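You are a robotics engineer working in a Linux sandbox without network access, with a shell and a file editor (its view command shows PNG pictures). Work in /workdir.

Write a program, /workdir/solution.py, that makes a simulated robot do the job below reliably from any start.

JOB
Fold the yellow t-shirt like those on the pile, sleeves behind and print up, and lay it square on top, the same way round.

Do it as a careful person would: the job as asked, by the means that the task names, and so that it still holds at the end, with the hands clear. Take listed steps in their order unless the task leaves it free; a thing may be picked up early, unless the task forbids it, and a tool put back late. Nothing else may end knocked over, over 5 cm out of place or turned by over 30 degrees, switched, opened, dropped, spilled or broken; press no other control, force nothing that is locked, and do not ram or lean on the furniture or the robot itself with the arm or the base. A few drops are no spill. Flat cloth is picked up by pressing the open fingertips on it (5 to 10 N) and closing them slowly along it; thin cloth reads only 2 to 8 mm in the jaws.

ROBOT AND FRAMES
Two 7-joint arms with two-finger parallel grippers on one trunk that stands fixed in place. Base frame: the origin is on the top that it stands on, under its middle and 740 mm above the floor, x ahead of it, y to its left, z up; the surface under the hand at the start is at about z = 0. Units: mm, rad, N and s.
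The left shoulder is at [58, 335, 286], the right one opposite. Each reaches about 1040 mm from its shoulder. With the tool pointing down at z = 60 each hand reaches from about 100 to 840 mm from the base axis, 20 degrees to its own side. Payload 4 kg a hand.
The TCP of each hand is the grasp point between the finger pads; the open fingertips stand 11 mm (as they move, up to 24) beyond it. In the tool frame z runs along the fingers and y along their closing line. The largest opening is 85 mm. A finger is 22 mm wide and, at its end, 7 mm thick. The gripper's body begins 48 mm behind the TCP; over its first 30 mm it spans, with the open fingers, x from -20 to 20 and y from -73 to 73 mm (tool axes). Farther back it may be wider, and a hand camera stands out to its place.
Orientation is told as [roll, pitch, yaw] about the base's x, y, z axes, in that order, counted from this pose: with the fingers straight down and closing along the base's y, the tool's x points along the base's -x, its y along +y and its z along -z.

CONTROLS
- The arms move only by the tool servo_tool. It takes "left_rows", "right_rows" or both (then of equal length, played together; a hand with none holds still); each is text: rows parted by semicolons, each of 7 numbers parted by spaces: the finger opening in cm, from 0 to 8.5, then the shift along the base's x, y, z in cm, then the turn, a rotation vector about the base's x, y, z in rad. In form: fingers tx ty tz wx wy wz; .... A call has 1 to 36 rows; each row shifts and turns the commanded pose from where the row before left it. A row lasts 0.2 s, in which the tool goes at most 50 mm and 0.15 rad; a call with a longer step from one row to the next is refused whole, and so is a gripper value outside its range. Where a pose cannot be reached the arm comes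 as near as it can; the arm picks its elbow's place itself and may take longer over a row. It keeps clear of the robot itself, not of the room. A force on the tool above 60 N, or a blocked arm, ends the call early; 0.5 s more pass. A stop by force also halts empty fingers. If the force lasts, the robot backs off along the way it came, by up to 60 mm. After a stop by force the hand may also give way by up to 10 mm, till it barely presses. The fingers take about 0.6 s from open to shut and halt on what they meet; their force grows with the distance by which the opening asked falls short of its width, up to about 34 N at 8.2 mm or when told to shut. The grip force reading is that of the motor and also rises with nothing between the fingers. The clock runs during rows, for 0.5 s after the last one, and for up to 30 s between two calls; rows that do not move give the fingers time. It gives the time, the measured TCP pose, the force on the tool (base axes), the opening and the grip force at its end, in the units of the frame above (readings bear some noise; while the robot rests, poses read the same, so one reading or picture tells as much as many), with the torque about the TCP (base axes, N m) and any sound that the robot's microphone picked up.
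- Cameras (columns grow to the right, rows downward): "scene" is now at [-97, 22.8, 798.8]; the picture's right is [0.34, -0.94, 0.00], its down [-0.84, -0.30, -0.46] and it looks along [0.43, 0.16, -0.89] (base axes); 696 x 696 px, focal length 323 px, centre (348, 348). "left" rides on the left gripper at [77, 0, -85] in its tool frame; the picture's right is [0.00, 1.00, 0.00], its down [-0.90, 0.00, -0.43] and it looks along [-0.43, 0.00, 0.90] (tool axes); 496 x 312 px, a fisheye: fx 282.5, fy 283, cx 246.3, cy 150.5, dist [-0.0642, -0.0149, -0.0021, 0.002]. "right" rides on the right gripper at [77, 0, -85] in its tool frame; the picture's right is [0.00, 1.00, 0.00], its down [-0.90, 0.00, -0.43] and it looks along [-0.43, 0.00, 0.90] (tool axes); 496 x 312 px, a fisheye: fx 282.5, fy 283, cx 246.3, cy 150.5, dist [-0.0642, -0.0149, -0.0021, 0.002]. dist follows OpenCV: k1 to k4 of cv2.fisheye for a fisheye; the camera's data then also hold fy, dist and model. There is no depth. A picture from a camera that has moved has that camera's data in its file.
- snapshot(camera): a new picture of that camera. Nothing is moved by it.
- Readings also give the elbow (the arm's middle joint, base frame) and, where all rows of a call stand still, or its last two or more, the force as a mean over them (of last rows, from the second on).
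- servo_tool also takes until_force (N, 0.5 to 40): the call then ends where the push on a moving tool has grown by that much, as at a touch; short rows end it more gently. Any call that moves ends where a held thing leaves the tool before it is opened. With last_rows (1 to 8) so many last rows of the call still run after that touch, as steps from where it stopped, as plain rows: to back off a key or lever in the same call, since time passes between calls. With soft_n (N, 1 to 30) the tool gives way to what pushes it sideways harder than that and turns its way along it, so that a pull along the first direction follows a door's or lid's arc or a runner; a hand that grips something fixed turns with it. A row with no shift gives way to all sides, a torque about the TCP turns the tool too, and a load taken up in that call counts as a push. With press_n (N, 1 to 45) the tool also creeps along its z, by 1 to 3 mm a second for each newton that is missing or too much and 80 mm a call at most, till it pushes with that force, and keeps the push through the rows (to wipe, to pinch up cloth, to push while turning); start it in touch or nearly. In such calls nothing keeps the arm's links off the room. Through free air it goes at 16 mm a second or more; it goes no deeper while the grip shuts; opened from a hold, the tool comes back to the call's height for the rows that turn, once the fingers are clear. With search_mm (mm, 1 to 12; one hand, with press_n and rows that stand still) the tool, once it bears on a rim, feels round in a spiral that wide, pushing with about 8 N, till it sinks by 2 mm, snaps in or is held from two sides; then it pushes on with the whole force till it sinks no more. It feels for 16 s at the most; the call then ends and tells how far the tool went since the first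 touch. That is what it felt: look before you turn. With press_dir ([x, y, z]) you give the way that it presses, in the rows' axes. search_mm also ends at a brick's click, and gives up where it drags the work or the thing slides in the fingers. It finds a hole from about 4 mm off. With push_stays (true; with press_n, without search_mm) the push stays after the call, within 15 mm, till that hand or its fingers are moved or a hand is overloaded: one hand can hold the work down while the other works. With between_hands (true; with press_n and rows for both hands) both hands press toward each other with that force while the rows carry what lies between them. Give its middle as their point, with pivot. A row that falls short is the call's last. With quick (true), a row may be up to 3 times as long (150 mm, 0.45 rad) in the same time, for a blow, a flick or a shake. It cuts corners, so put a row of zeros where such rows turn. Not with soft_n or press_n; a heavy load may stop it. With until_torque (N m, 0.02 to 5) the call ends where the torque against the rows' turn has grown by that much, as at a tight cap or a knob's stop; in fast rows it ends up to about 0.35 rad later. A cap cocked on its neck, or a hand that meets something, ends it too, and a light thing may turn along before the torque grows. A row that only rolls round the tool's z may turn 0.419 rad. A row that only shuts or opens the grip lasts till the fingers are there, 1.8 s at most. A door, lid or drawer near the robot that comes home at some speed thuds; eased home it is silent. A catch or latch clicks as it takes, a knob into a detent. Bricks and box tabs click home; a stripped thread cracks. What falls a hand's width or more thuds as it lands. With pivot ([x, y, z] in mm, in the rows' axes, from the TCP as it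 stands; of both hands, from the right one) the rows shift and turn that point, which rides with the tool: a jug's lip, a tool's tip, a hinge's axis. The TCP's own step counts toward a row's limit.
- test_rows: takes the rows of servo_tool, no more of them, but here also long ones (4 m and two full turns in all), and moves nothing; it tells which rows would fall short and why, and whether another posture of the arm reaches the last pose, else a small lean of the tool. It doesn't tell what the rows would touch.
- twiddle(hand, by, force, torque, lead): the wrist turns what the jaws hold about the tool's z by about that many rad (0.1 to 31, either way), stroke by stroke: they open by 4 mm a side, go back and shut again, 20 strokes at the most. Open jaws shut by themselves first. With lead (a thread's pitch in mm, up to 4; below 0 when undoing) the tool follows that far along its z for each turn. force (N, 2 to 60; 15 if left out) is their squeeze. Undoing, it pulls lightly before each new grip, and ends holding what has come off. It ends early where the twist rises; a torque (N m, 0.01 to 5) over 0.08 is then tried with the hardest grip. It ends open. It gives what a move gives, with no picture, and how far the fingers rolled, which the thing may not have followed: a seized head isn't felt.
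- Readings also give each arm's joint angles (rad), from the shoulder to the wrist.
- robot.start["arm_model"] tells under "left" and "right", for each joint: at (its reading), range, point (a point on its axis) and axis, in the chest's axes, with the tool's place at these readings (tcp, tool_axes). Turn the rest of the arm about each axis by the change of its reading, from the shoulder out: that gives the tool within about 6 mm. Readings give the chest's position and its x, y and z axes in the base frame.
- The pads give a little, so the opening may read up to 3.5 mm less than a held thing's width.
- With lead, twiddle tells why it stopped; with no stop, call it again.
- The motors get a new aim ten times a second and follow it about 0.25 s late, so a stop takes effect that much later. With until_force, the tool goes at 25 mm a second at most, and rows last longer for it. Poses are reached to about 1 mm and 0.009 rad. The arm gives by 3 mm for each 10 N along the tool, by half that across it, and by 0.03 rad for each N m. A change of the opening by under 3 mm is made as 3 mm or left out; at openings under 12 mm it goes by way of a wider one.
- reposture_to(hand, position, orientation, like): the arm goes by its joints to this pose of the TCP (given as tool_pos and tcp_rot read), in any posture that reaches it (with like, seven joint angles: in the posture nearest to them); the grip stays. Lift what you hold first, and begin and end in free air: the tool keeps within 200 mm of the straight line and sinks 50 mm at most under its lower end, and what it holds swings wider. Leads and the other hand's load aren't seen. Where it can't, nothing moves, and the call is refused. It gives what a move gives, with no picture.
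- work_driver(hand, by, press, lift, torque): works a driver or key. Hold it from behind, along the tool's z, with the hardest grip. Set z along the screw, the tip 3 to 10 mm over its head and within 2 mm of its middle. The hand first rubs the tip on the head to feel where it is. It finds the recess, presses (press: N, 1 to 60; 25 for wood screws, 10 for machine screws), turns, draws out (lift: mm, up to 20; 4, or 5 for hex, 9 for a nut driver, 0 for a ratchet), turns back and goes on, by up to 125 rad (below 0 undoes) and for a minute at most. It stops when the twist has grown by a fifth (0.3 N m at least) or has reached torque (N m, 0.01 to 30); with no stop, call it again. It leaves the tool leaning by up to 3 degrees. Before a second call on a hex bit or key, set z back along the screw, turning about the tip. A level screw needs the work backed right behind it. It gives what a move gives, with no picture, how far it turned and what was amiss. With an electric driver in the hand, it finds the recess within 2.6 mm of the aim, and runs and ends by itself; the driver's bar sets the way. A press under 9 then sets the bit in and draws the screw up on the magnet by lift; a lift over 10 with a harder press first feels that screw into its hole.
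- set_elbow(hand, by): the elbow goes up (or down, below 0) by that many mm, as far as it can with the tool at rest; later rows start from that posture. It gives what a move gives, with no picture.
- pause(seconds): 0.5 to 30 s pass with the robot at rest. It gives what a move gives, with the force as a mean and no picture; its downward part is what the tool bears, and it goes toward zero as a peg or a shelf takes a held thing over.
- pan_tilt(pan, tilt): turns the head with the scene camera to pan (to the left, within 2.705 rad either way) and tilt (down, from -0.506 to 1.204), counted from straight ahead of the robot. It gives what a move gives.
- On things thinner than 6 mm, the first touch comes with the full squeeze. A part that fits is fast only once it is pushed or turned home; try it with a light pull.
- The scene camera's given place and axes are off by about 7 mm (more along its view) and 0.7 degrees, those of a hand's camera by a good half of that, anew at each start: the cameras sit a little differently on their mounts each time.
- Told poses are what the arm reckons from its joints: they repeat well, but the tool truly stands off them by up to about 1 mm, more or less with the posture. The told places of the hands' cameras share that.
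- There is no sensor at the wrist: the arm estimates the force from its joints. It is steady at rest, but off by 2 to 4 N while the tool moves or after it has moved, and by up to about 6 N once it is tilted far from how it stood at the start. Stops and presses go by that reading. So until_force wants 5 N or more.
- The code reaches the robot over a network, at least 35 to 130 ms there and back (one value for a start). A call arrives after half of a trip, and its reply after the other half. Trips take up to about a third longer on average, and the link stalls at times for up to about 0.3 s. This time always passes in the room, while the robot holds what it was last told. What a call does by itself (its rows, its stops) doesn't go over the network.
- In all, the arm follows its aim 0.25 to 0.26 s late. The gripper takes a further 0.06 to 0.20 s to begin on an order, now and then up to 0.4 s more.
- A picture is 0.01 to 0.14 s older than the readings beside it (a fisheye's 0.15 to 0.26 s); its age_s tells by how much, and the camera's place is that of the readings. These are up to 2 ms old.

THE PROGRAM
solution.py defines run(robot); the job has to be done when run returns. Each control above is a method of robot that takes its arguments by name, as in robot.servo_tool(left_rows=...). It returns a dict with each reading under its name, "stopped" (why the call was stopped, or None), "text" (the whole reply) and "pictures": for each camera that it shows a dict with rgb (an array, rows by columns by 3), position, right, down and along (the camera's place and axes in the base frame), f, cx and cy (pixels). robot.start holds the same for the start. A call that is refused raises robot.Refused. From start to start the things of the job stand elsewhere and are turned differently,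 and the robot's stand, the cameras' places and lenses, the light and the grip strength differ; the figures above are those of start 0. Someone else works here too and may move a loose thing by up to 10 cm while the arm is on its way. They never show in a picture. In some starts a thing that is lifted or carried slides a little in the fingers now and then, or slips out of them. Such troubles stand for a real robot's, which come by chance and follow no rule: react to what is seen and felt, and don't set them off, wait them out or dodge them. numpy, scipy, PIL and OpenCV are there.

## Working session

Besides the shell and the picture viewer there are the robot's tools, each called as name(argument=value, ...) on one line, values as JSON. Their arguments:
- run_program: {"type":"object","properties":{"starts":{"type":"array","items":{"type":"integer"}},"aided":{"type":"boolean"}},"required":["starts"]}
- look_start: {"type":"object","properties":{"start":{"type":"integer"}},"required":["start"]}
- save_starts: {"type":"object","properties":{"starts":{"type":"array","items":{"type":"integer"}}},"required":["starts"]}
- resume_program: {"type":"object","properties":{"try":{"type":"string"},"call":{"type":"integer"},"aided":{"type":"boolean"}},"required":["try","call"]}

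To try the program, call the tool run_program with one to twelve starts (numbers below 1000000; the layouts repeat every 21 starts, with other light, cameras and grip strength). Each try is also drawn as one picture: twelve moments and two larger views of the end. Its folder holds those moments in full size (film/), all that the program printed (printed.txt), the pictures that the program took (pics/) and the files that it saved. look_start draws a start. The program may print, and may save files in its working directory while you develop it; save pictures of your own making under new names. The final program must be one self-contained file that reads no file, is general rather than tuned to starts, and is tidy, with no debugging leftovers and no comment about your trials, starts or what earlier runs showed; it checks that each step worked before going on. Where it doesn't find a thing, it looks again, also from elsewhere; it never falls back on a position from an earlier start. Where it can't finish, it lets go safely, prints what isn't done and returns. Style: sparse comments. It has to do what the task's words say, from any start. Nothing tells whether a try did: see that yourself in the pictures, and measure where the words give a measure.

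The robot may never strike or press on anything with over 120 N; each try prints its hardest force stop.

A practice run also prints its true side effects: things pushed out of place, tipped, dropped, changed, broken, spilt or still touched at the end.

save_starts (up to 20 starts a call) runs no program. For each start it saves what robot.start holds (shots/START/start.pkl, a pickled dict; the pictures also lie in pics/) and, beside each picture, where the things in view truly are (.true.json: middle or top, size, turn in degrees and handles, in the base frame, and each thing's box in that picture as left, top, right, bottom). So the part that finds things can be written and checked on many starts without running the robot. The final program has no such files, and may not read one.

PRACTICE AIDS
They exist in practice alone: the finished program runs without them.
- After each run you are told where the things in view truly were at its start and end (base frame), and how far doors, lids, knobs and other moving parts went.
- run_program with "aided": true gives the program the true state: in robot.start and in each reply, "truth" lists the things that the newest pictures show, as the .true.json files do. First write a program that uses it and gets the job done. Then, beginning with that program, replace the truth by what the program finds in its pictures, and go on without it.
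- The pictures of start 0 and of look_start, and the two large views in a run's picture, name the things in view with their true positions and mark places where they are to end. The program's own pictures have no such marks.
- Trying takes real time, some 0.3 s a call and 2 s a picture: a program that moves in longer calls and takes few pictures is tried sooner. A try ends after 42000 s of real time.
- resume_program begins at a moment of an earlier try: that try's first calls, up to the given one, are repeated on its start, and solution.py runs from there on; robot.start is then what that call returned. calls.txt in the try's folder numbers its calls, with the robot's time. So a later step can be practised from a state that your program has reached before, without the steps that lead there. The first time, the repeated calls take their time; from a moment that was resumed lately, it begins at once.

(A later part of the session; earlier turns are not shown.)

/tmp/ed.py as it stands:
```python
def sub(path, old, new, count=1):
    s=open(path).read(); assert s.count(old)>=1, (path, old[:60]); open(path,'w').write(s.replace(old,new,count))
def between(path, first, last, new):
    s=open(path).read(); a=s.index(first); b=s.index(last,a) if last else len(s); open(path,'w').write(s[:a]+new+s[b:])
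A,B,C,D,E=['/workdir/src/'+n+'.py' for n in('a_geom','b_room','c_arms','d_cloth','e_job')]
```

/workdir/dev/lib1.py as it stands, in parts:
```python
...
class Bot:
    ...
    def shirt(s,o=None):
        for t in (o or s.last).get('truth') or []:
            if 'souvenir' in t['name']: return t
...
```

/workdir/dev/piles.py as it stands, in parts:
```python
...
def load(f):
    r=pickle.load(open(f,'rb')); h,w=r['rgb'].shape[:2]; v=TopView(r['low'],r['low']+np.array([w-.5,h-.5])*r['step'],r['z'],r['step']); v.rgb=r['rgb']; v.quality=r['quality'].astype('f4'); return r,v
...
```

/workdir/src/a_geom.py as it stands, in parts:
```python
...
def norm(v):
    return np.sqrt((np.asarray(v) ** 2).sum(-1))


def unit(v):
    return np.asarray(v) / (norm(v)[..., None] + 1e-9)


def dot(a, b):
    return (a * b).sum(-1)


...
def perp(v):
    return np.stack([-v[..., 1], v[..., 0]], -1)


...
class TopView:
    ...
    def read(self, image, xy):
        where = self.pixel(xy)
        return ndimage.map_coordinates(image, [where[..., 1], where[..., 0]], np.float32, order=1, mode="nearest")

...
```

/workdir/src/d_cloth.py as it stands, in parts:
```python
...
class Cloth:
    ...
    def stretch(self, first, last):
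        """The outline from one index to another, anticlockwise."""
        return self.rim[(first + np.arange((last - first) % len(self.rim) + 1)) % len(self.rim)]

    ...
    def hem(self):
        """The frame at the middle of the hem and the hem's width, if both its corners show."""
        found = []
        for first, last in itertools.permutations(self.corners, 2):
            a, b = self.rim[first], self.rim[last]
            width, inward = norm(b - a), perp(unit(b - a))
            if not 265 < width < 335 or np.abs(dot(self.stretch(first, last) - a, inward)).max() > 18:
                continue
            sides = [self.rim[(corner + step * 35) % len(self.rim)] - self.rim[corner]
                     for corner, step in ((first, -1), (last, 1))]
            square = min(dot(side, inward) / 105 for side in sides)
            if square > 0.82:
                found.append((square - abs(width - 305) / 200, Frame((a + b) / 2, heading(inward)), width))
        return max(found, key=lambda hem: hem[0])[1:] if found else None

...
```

View /workdir/v/a.png

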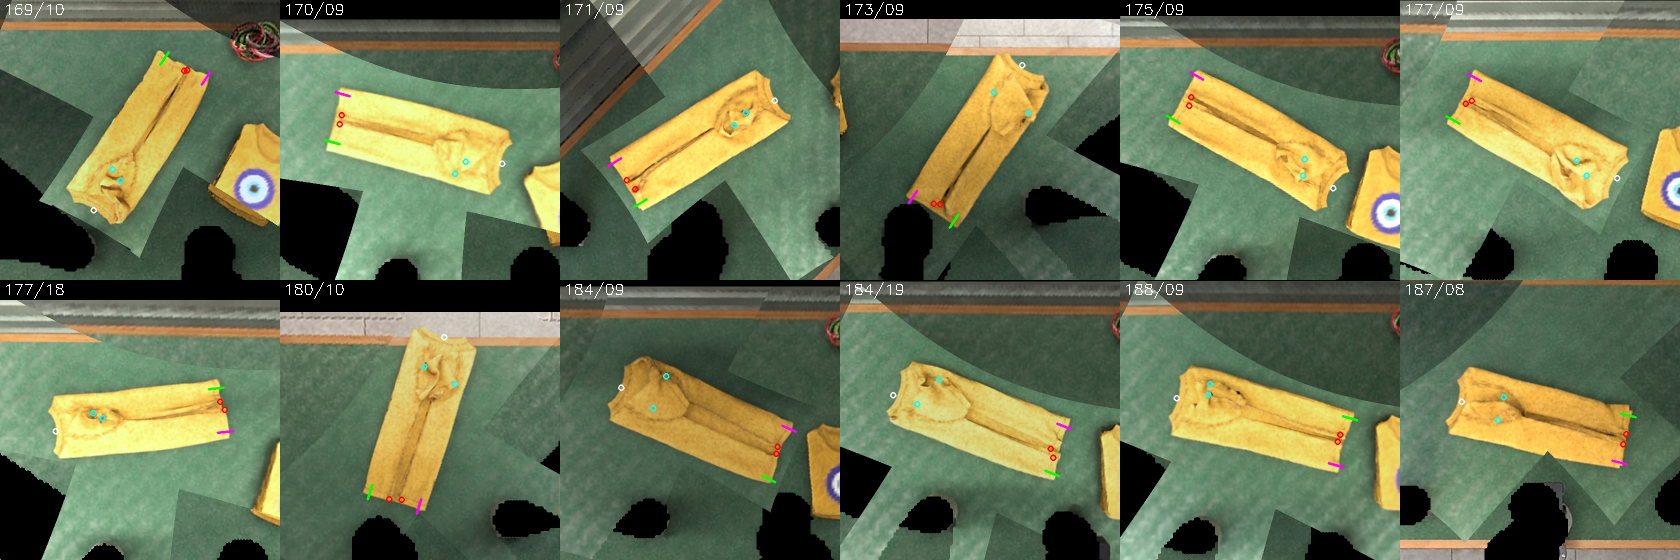

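```bash
cd /workdir && ls runs/020_start172 | head -30 | tr '\n' ' '; grep -m2 -n "test_rows" runs/020_start172/calls.txt | cut -c1-300; grep -h "test:" runs/020_start1{72,75,84}/log.txt | cut -c1-330 | head -12; grep -h "fall short" -r runs/011_start4/*.txt | head -5 | cut -c1-400; grep -A22 "== stackings call" runs/020_start184/log.txt | sed -n '24,48p' | cut -c1-220
```

```text
01_pile.pkl 02_shirt.pkl 03_shirt.pkl 04_shirt.pkl 05_shirt.pkl 06_shirt.pkl 07_shirt.pkl 08_shirt.pkl 09_shirt.pkl 10_shirt.pkl 11_shirt.pkl 12_shirt.pkl 13_shirt.pkl 14_shirt.pkl 15_shirt.pkl 16_shirt.pkl 17_shirt.pkl calls.txt film film.png log.txt pics printed.txt solution.py 12:12 29.9 s test_rows
24:24 57.8 s test_rows
  [90] test: right hand would fall short: rows (row 32: the arm would meet the robot's body; short by 14.0 mm and 0.122 rad; no clear posture reaches the last pose from here; it does with the tool turned by [0.017, 0.506, 0.122] rad about the base axes)
  [91] test: right hand would fall short: rows (row 32: the arm would meet the robot's body; short by 9.0 mm and 0.087 rad; no clear posture reaches the last pose from here; it does with the tool turned by [0.157, 0.506, -0.017] rad about the base axes)
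  [92] test: right hand would fall short: rows (row 32: the arm would meet the robot's body; short by 16.0 mm and 0.122 rad; no clear posture reaches the last pose from here; it does with the tool turned by [-0.122, 0.436, 0.262] rad about the base axes)
  [93] test: right hand would fall short: rows (row 32: the arm would meet the robot's body; short by 14.0 mm and 0.122 rad; no clear posture reaches the last pose from here; it does with the tool turned by [0.017, 0.506, 0.122] rad about the base axes)
  [94] test: right hand would fall short: rows (row 31: the arm would meet the robot's body; short by 7.0 mm and 0.0 rad; no clear posture reaches the last pose from here)
  [135] test: right hand would fall short: rows (row 32: the arm would meet the robot's body; short by 16.0 mm and 0.0 rad; no clear posture reaches the last pose from here)
  [225] test: right hand would fall short: rows (row 24: the arm would meet the robot's body; short by 6.0 mm and 0.0 rad; no clear posture reaches the last pose from here)
  [226] test: right hand would fall short: rows (row 25: the arm would meet the robot's body; short by 13.0 mm and 0.122 rad; no clear posture reaches the last pose from here; it does with the tool turned by [0.0, 0.524, 0.07] rad about the base axes)
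  [227] test: right hand would fall short: rows (row 25: the arm would meet the robot's body; short by 13.0 mm and 0.105 rad; no clear posture reaches the last pose from here; it does with the tool turned by [0.192, 0.471, 0.105] rad about the base axes)
  [228] test: right hand would fall short: row 26 (row 26: the arm would meet the robot's body; short by 80.0 mm and 0.157 rad; no clear posture reaches the last pose from here; it does with the tool turned by [-0.209, 0.471, 0.122] rad about the base axes)
  [229] test: right hand would fall short: rows (row 24: the arm would meet the robot's body; short by 6.0 mm and 0.0 rad; no clear posture reaches the last pose from here)
  [230] test: right hand would fall short: rows (row 25: the arm would meet the robot's body; short by 13.0 mm and 0.122 rad; no clear posture reaches the last pose from here; it does with the tool turned by [0.0, 0.524, 0.07] rad about the base axes)
mast v 0.4 ['right hand would fall short'] right hand would fall short: row 13, 14, 15 (row 13: the arm would meet the robot's body; short by 13.0 mm and 0.0 rad; no clear posture reaches the last pose from here)
mast v cam+x 0.3  right hand would fall short: row 15 (row 15: the arm would meet the robot's body; short by 9.0 mm and 0.0 rad; no clear posture reaches the last pose from here)
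mast v cam-x 0.5  right hand would fall short: row 1, 2, 3, 4, 5, 6, 7, 8, 9, 10, 11, 12, 13, 14, 15 (row 1: the arm would meet the robot's body; short by 18.0 mm and 0.122 rad; no clear posture reaches the last pose from here)
mast side 0.3  right hand would fall short: row 1, 2, 3, 4, 5, 6, 7, 8, 9, 10, 11, 12, 13, 14, 15 (row 1: joint 4 at its end (1 is at the shoulder); short by 228.0 mm and 0.82 rad; no clear posture reaches the last pose from here)
other base v 0.4  right hand would fall short: row 11, 12, 13, 14, 15 (row 11: the arm would meet the robot's body; short by 6.0 mm and 0.0 rad; no clear posture reaches the last pose from here)
--
== stackings call 134
PLAN call 135 cpu 14.0 l [402.2 214.4] -> [ 83.5 -91.5] maxlean 0.53 pinchlean [-0.1  0.1] r [274.7 268.4] -> [  89.5 -229.9] maxlean 0.76 pinchlean [ 0.1 -0. ] costs [    14.3     19.4     19.  200035.8 200040.4 200027.
  [136] t=384.4 (2213) 17q l:[389 202  92] y-0.4 q7 -0.1 l[-0.1  0.1] el93 w38.1 F3 r:[267 250  93] y-1.6 q7 -1.8 l[ 0.1 -0. ] el24 w38.4 F1 
  [137] t=385.5 (2222) 2 l:[388 201   9] y-0.4 q7 -0.2 l[-0.1  0.1] el95 w38.1 F3 r:[267 251   9] y-1.6 q7 -1.9 l[ 0.1 -0. ] el28 w38.4 F1 
  [138] t=388.1 (2271) 10p l:[401 212   6] y-0.4 q7 -0.1 l[-0.1  0.1] el94 w6.9 F12 r:[276 268   8] y-1.6 q7 -1.8 l[ 0.1 -0. ] el27 w6.9 F12 
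HANG shut bar 137 z 7 [   8 -185   -1] [ -17 -197   -5] [ 53 -85   9] [-33 -75   7] [ -17 -165   -5]
  [140] t=391.7 (2349) 15 l:[456 339 281] y-0.8 q7 0.6 l[-0.1  0. ] el76 w6.0 F2 r:[327 390 279] y-1.6 q7 -1.7 l[0.2 0.4] el18 w6.0 F3 
HANG hang bar 139 z 280 [  29  -25 -203] [ -38  -21 -215] [  48  -17 -118] [ -37   -4 -105] [ -17    7 -191]
  [142] t=398.8 (2467) 32 l:[304 -82 286] y2.3 q7 -2.3 l[-0.1 -0.1] el53 w4.5 F0 r:[ 310 -220  284] y1.2 q7 1.4 l[-0.   0.1] el1 w5.7 F3 
HANG over bar 138 z 285 [  38   -9 -206] [ -37  -12 -219] [  46  -13 -124] [ -36    7 -111] [ -15   19 -192]
  [144] t=402.6 (2577) 16 l:[ 84 -92  59] y2.8 q7 -2.2 l[-0.4 -0.4] el149 w4.5 F2 r:[  91 -230   57] y0.3 q7 1.2 l[-0.7 -0.1] el64 w5.1 F4 
HANG end bar 138 z 58 [ 40 171   1] [-50 194  -5] [ 39 104  -1] [-47  97   0] [-27 179  -5]
  [146] t=404.5 (2623) 6 l:[ 57 -92 147] y2.8 q7 -2.4 l[-0.4 -0.3] el102 w24.3 F3 r:[  62 -232  149] y0.1 q7 1.3 l[-0.7 -0. ] el51 w24.3 F4 
  [147] t=409.7 (2633) 19q l:[359 580 200] y0.0 q7 0.0 l[-0.  0.] el1 w85.2 F3 r:[ 434 -445  200] y-0.0 q7 0.0 l[0. 0.] el3 w85.2 F1 
  [149] t=413.6 (2638) 14q l:[ 173 -157  265] y0.6 q7 -0.9 l[ 0.1 -0.2] el96 w85.2 F3 
  [151] t=416.2 (2644) 4q l:[ 265 -202  265] y-0.0 q7 -0.5 l[ 0.2 -0.5] el107 w85.2 F2 
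  [153] t=418.0 (2647) 4q l:[184 -89 264] y0.0 q7 -0.3 l[ 0.1 -0.2] el93 w85.2 F4 
  [155] t=421.9 (2653) 14q l:[357 582 199] y-0.0 q7 0.0 l[-0. -0.] el8 w85.2 F2 
== RESULT 11_end fault 1.33 [-27.6 -17.9] -5.5 box [[-101, 96], [83, 73], [66, -115], [-105, -112]] own [[29, 78], [-60, 103], [28, 13], [-58, 2]] neck [-39, 83] top 75.0
== O call 155
== t1 call 155 
LAY 60.1:[487. 396.]@-120 60.1:[467. 456.]@-105 60.2:[347.  16.]@75
PLAN call 156 cpu 0.6 l [ 204.8 -136. ] -> [486.6 395.6] maxlean 0.25 pinchlean [0. 0.] costs [0.3]
--
```

```bash
cd /workdir && for s in 169 170 171 173 175 177 180 184 188; do echo -n "$s: "; awk '/^SHIRT/{last=$NF; if(on){printf "%s ",$NF}} /^== fold/{on=1; printf "| %s ",last} /RESULT/{on=0; printf "-> %d ",$NF-42}' runs/020_start$s/log.txt; echo; done; grep -h "^PILE" runs/020_start184/log.txt | head -4; python3 dev/show.py .56 6 $(for s in 169/08 170/07 171/07 173/07 175/07 177/07 177/16 180/08 184/07 184/17 188/07 187/06; do echo runs/020_start${s}_shirt.pkl; done)
```

```text
169: | 35.0 34.0 47.0 44.0 -> 38 
170: | 24.0 35.0 39.0 50.0 -> 34 
171: | 33.0 38.0 51.0 42.0 -> 43 
173: | 25.0 37.0 36.0 37.0 -> 38 
175: | 24.0 34.0 33.0 47.0 -> 54 
177: | 21.0 38.0 45.0 56.0 -> 37 | 32.0 32.0 47.0 42.0 -> 39 
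180: | 28.0 43.0 53.0 43.0 -> 37 
184: | 36.0 41.0 33.0 38.0 -> 33 | 22.0 50.0 40.0 43.0 -> 40 
188: | 34.0 40.0 46.0 41.0 -> 36 
PILE [ 172.8 -151.9] 2.5 match 0.61 r 46.0 off [ 3.7 40.4] -0.5
PILE [ 174.7 -156.8] 2.5 match 0.57 r 46.3 off [ 8.7 38.7] -0.5
PILE [ 172.9 -153.8] 3.0 match 0.55 r 46.2 off [ 5.6 40.4] -1.0
```

View /workdir/v/a.png

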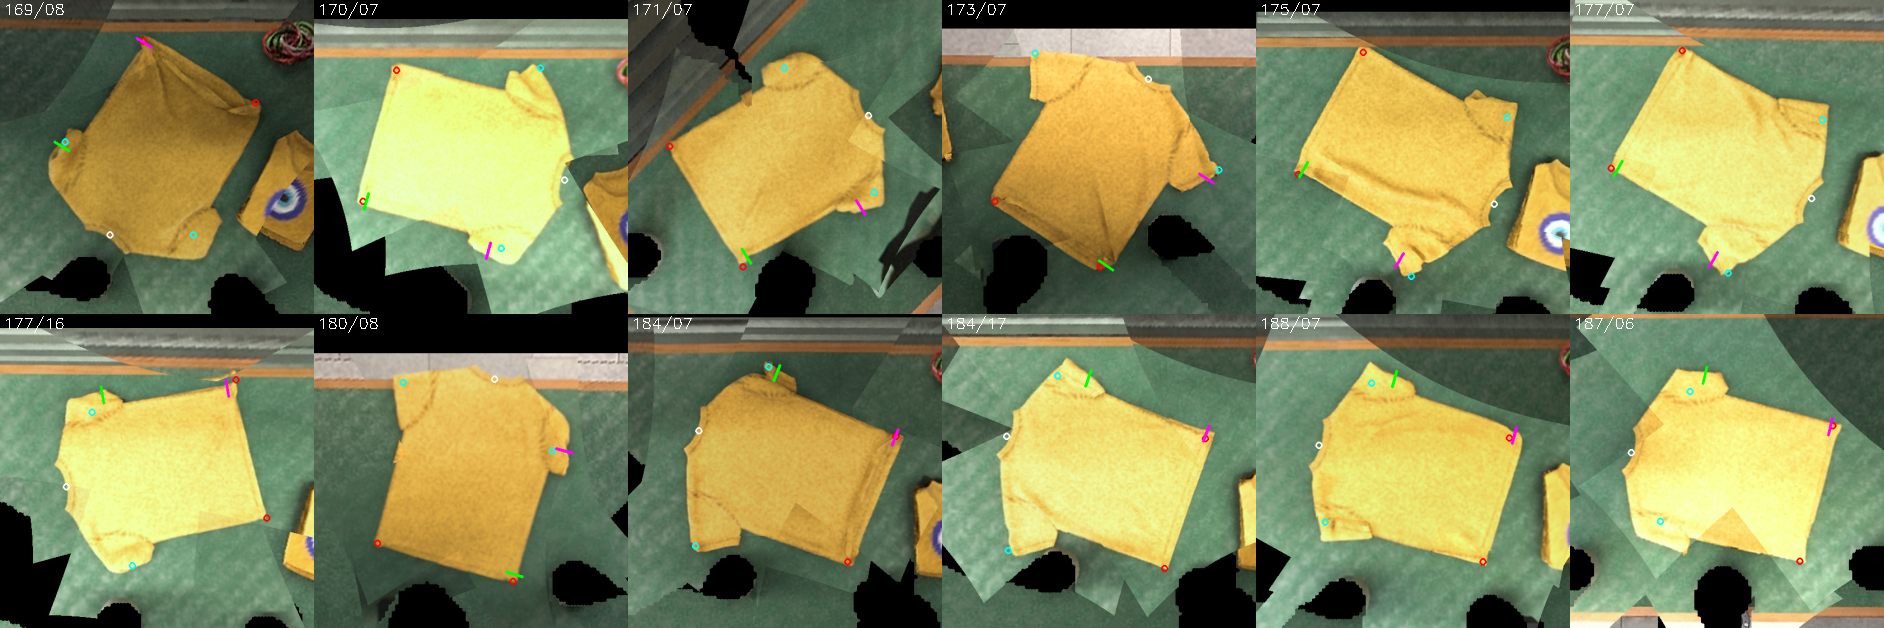

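```bash
cd /workdir && ls runs/020_start171/film | tr '\n' ' '; python3 -c "
import cv2
im=cv2.imread('runs/020_start171/film.png');print(im.shape)
import numpy as np
o=[]
for s in (169,171,180):
    im=cv2.imread(f'runs/020_start{s}/film.png'); h,w=im.shape[:2]; o.append(cv2.resize(im[int(h*.55):],None,fx=.8,fy=.8,interpolation=cv2.INTER_AREA))
cv2.imwrite('v/a.png',np.vstack(o))"
```

```text
00_0s.png 01_29s.png 02_57s.png 03_90s.png 04_124s.png 05_159s.png 06_216s.png 07_273s.png 08_344s.png 09_373s.png 10_384s.png 11_405s.png (1000, 1280, 3)
```

View /workdir/v/a.png

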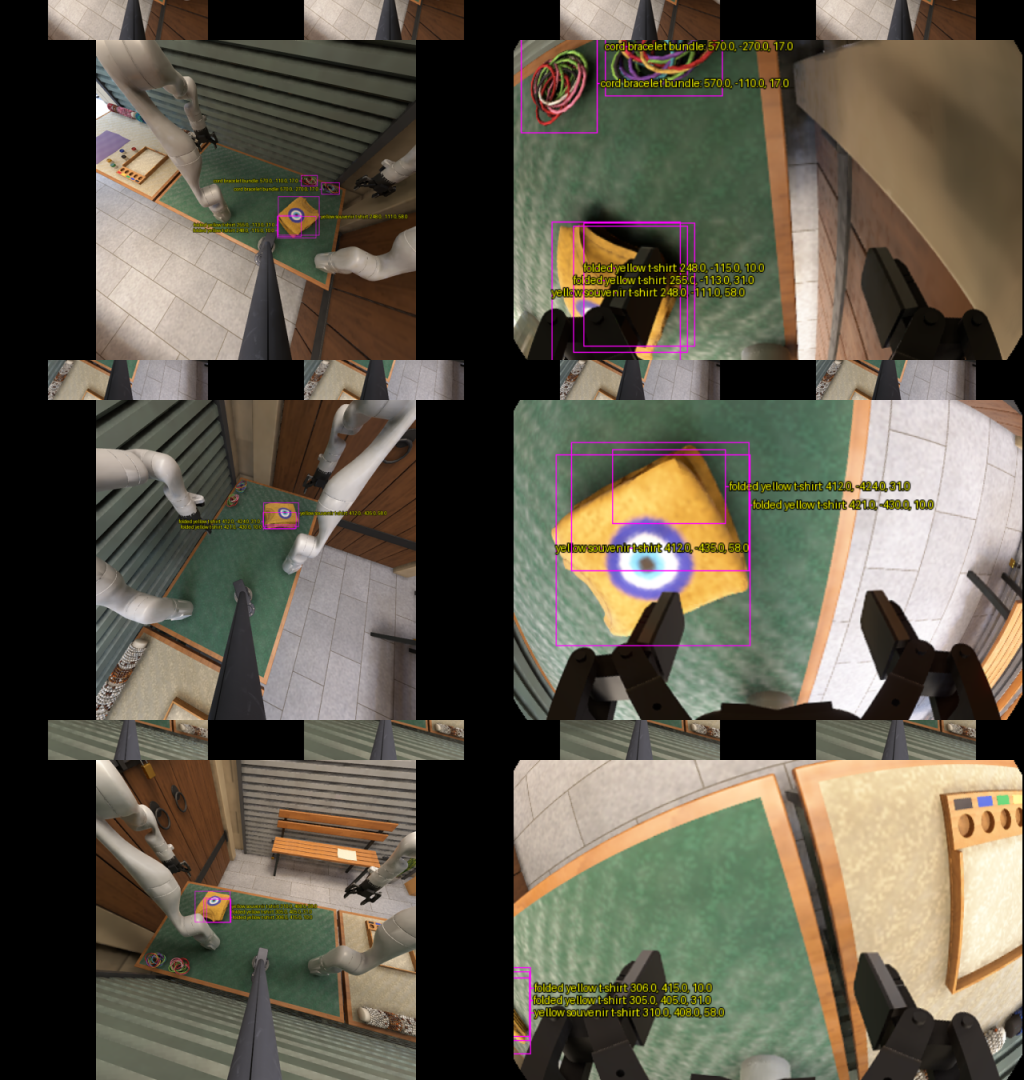

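```bash
cd /workdir && python3 dev/show.py .42 8 $(for s in 187/11 187/12 187/13 187/14 187/15 187/16 187/17 187/18 188/12 188/13 188/14 188/15 188/16 172/12 172/13 172/14 184/12 184/13 184/14 184/15 173/13 173/14 173/15 173/16 171/03 171/04 171/05 171/06 177/12 177/13 177/14 177/15; do echo runs/020_start${s}_shirt.pkl; done)
```

```text
(no output)
```

View /workdir/v/a.png

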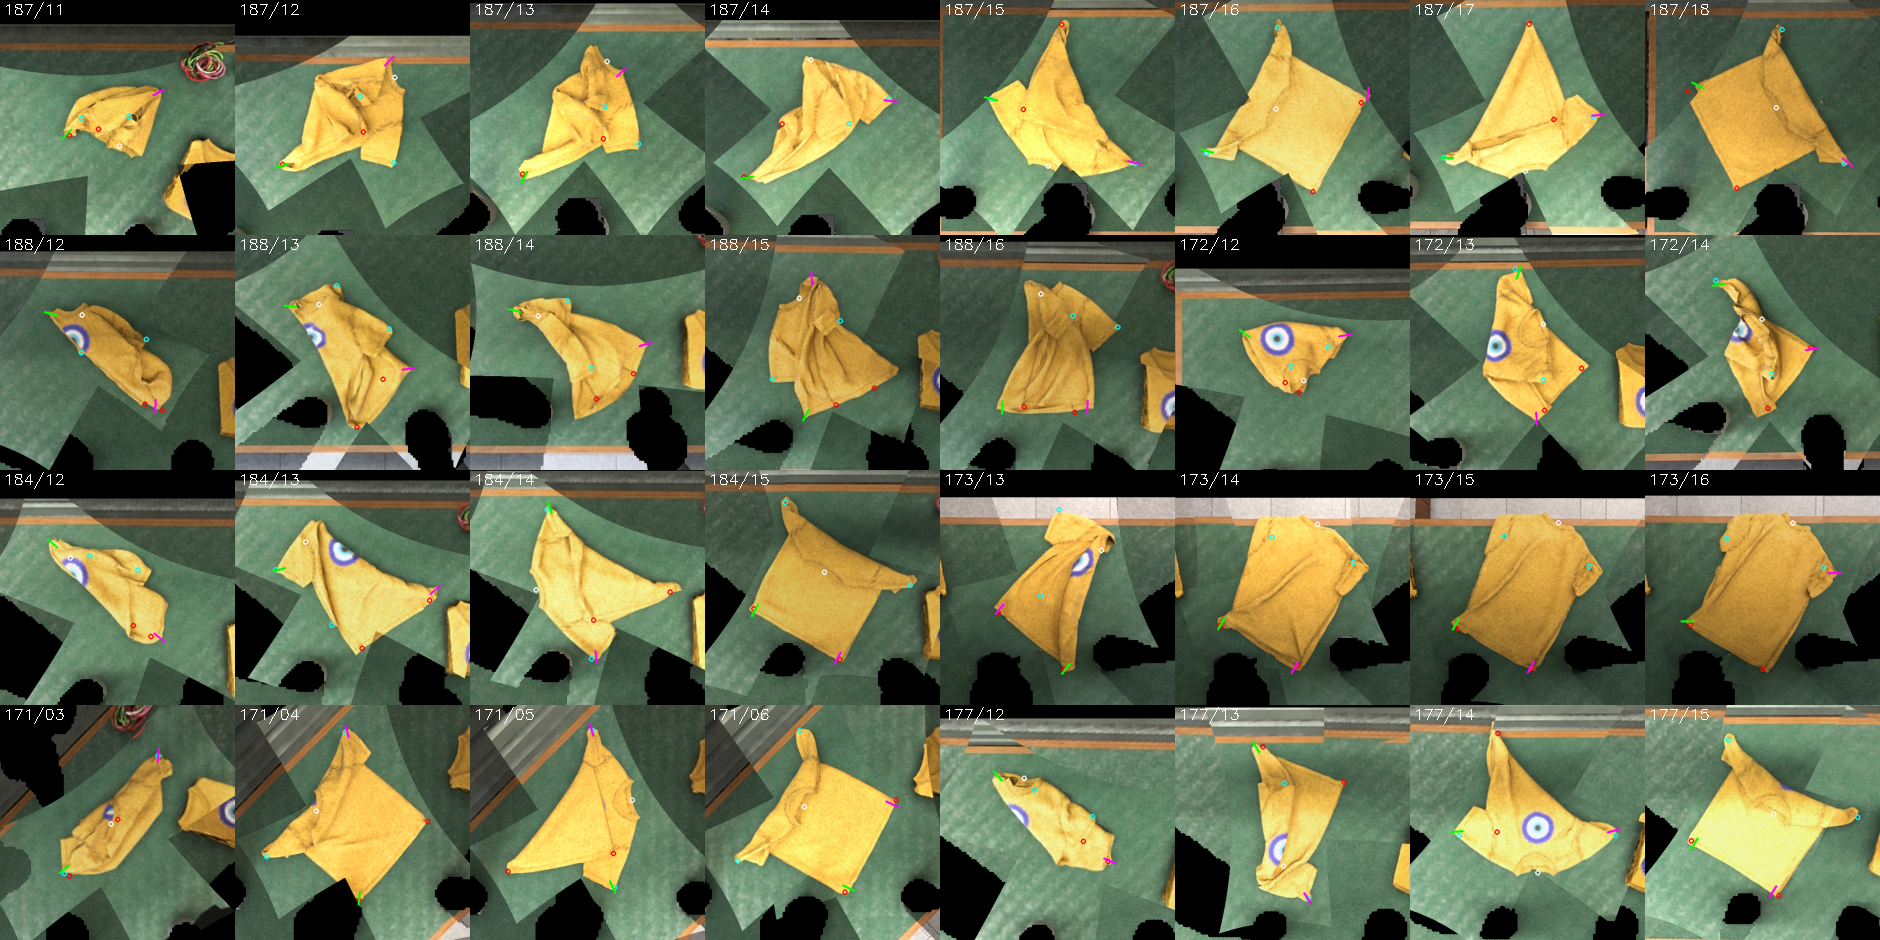

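```bash
cd /workdir && cat > dev/hems.py <<'E'
# hems.py RUNS : hem detector against the truth
import sys,glob; sys.path.insert(0,'/workdir/dev'); from flat import *
hit=0
for f in sorted(sum((glob.glob(f'/workdir/runs/{r}_*/*shirt.pkl') for r in sys.argv[1:]),[])):
    r,c=load(f); t=r['truth']
    if not t: continue
    T=np.array(t['own_corners'])[:2,:2]; h=c.hem(); near=[norm(c.rim-p).min() for p in T]; shows=norm(T[0]-T[1])>270 and max(near)<22
    right=h and norm(h[0].origin-T.mean(0))<35
    if h and right: hit+=1
    elif h: print(f[14:-10],'FALSE w %.0f'%h[1],'true w %.0f'%norm(T[0]-T[1]))
    elif shows:
        i=[c.corners[norm(c.rim[c.corners]-p).argmin()] for p in T]; i=min((i,i[::-1]),key=lambda k:len(c.stretch(*k))); a,b=c.rim[i]; n=perp(unit(b-a))
        sq=[dot(c.rim[(k+s*35)%len(c.rim)]-c.rim[k],n)/105 for k,s in zip(i,(-1,1))]
        d=dot(c.stretch(*i)-a,n); print(f[14:-10],'MISS w %.0f true %.0f dev %.0f..%.0f'%(norm(a-b),norm(T[0]-T[1]),d.min(),d.max()),'sq %.2f %.2f'%tuple(sq))
print('hits',hit)
E
python3 dev/hems.py 019 020
```

```text
019_start147/08 FALSE w 310 true w 64
020_start168/16 MISS w 316 true 307 dev -6..0 sq 0.83 0.62
020_start168/17 MISS w 312 true 294 dev -28..0 sq 0.85 0.53
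020_start170/04 MISS w 296 true 288 dev -48..0 sq 0.73 0.97
020_start171/04 MISS w 314 true 313 dev -9..0 sq 0.81 0.99
020_start175/13 MISS w 321 true 296 dev -21..0 sq 0.85 0.98
020_start187/16 MISS w 338 true 301 dev -14..0 sq 0.95 0.69
hits 104
```

```bash
cd /workdir && cat > /tmp/p.py <<'E'
exec(open('/tmp/ed.py').read())
sub(D,"265 < width < 335 or np.abs(dot(self.stretch(first, last) - a, inward)).max() > 18","265 < width < 342 or np.abs(dot(self.stretch(first, last) - a, inward)).max() > 23")
sub(D,'''            square = min(dot(side, inward) / 105 for side in sides)
            if square > 0.82:
                found.append((square - abs''','''            squares = dot(np.array(sides), inward) / 105
            if squares.min() > 0.66 and squares.mean() > 0.81:
                found.append((squares.min() - abs''')
E
python3 /tmp/p.py; python3 dev/hems.py 018 019 020 2>&1 | tail -22
```

```text
018_start26/05 MISS w 315 true 299 dev -43..0 sq 0.95 0.98
018_start33/10 FALSE w 269 true w 248
018_start33/11 FALSE w 273 true w 285
018_start37/03 FALSE w 297 true w 207
018_start40/04 FALSE w 289 true w 298
019_start129/06 FALSE w 325 true w 203
019_start129/13 FALSE w 320 true w 153
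019_start147/08 FALSE w 310 true w 64
020_start168/16 MISS w 316 true 307 dev -6..0 sq 0.83 0.62
020_start168/17 MISS w 312 true 294 dev -28..0 sq 0.85 0.53
020_start170/04 MISS w 296 true 288 dev -48..0 sq 0.73 0.97
hits 182
```

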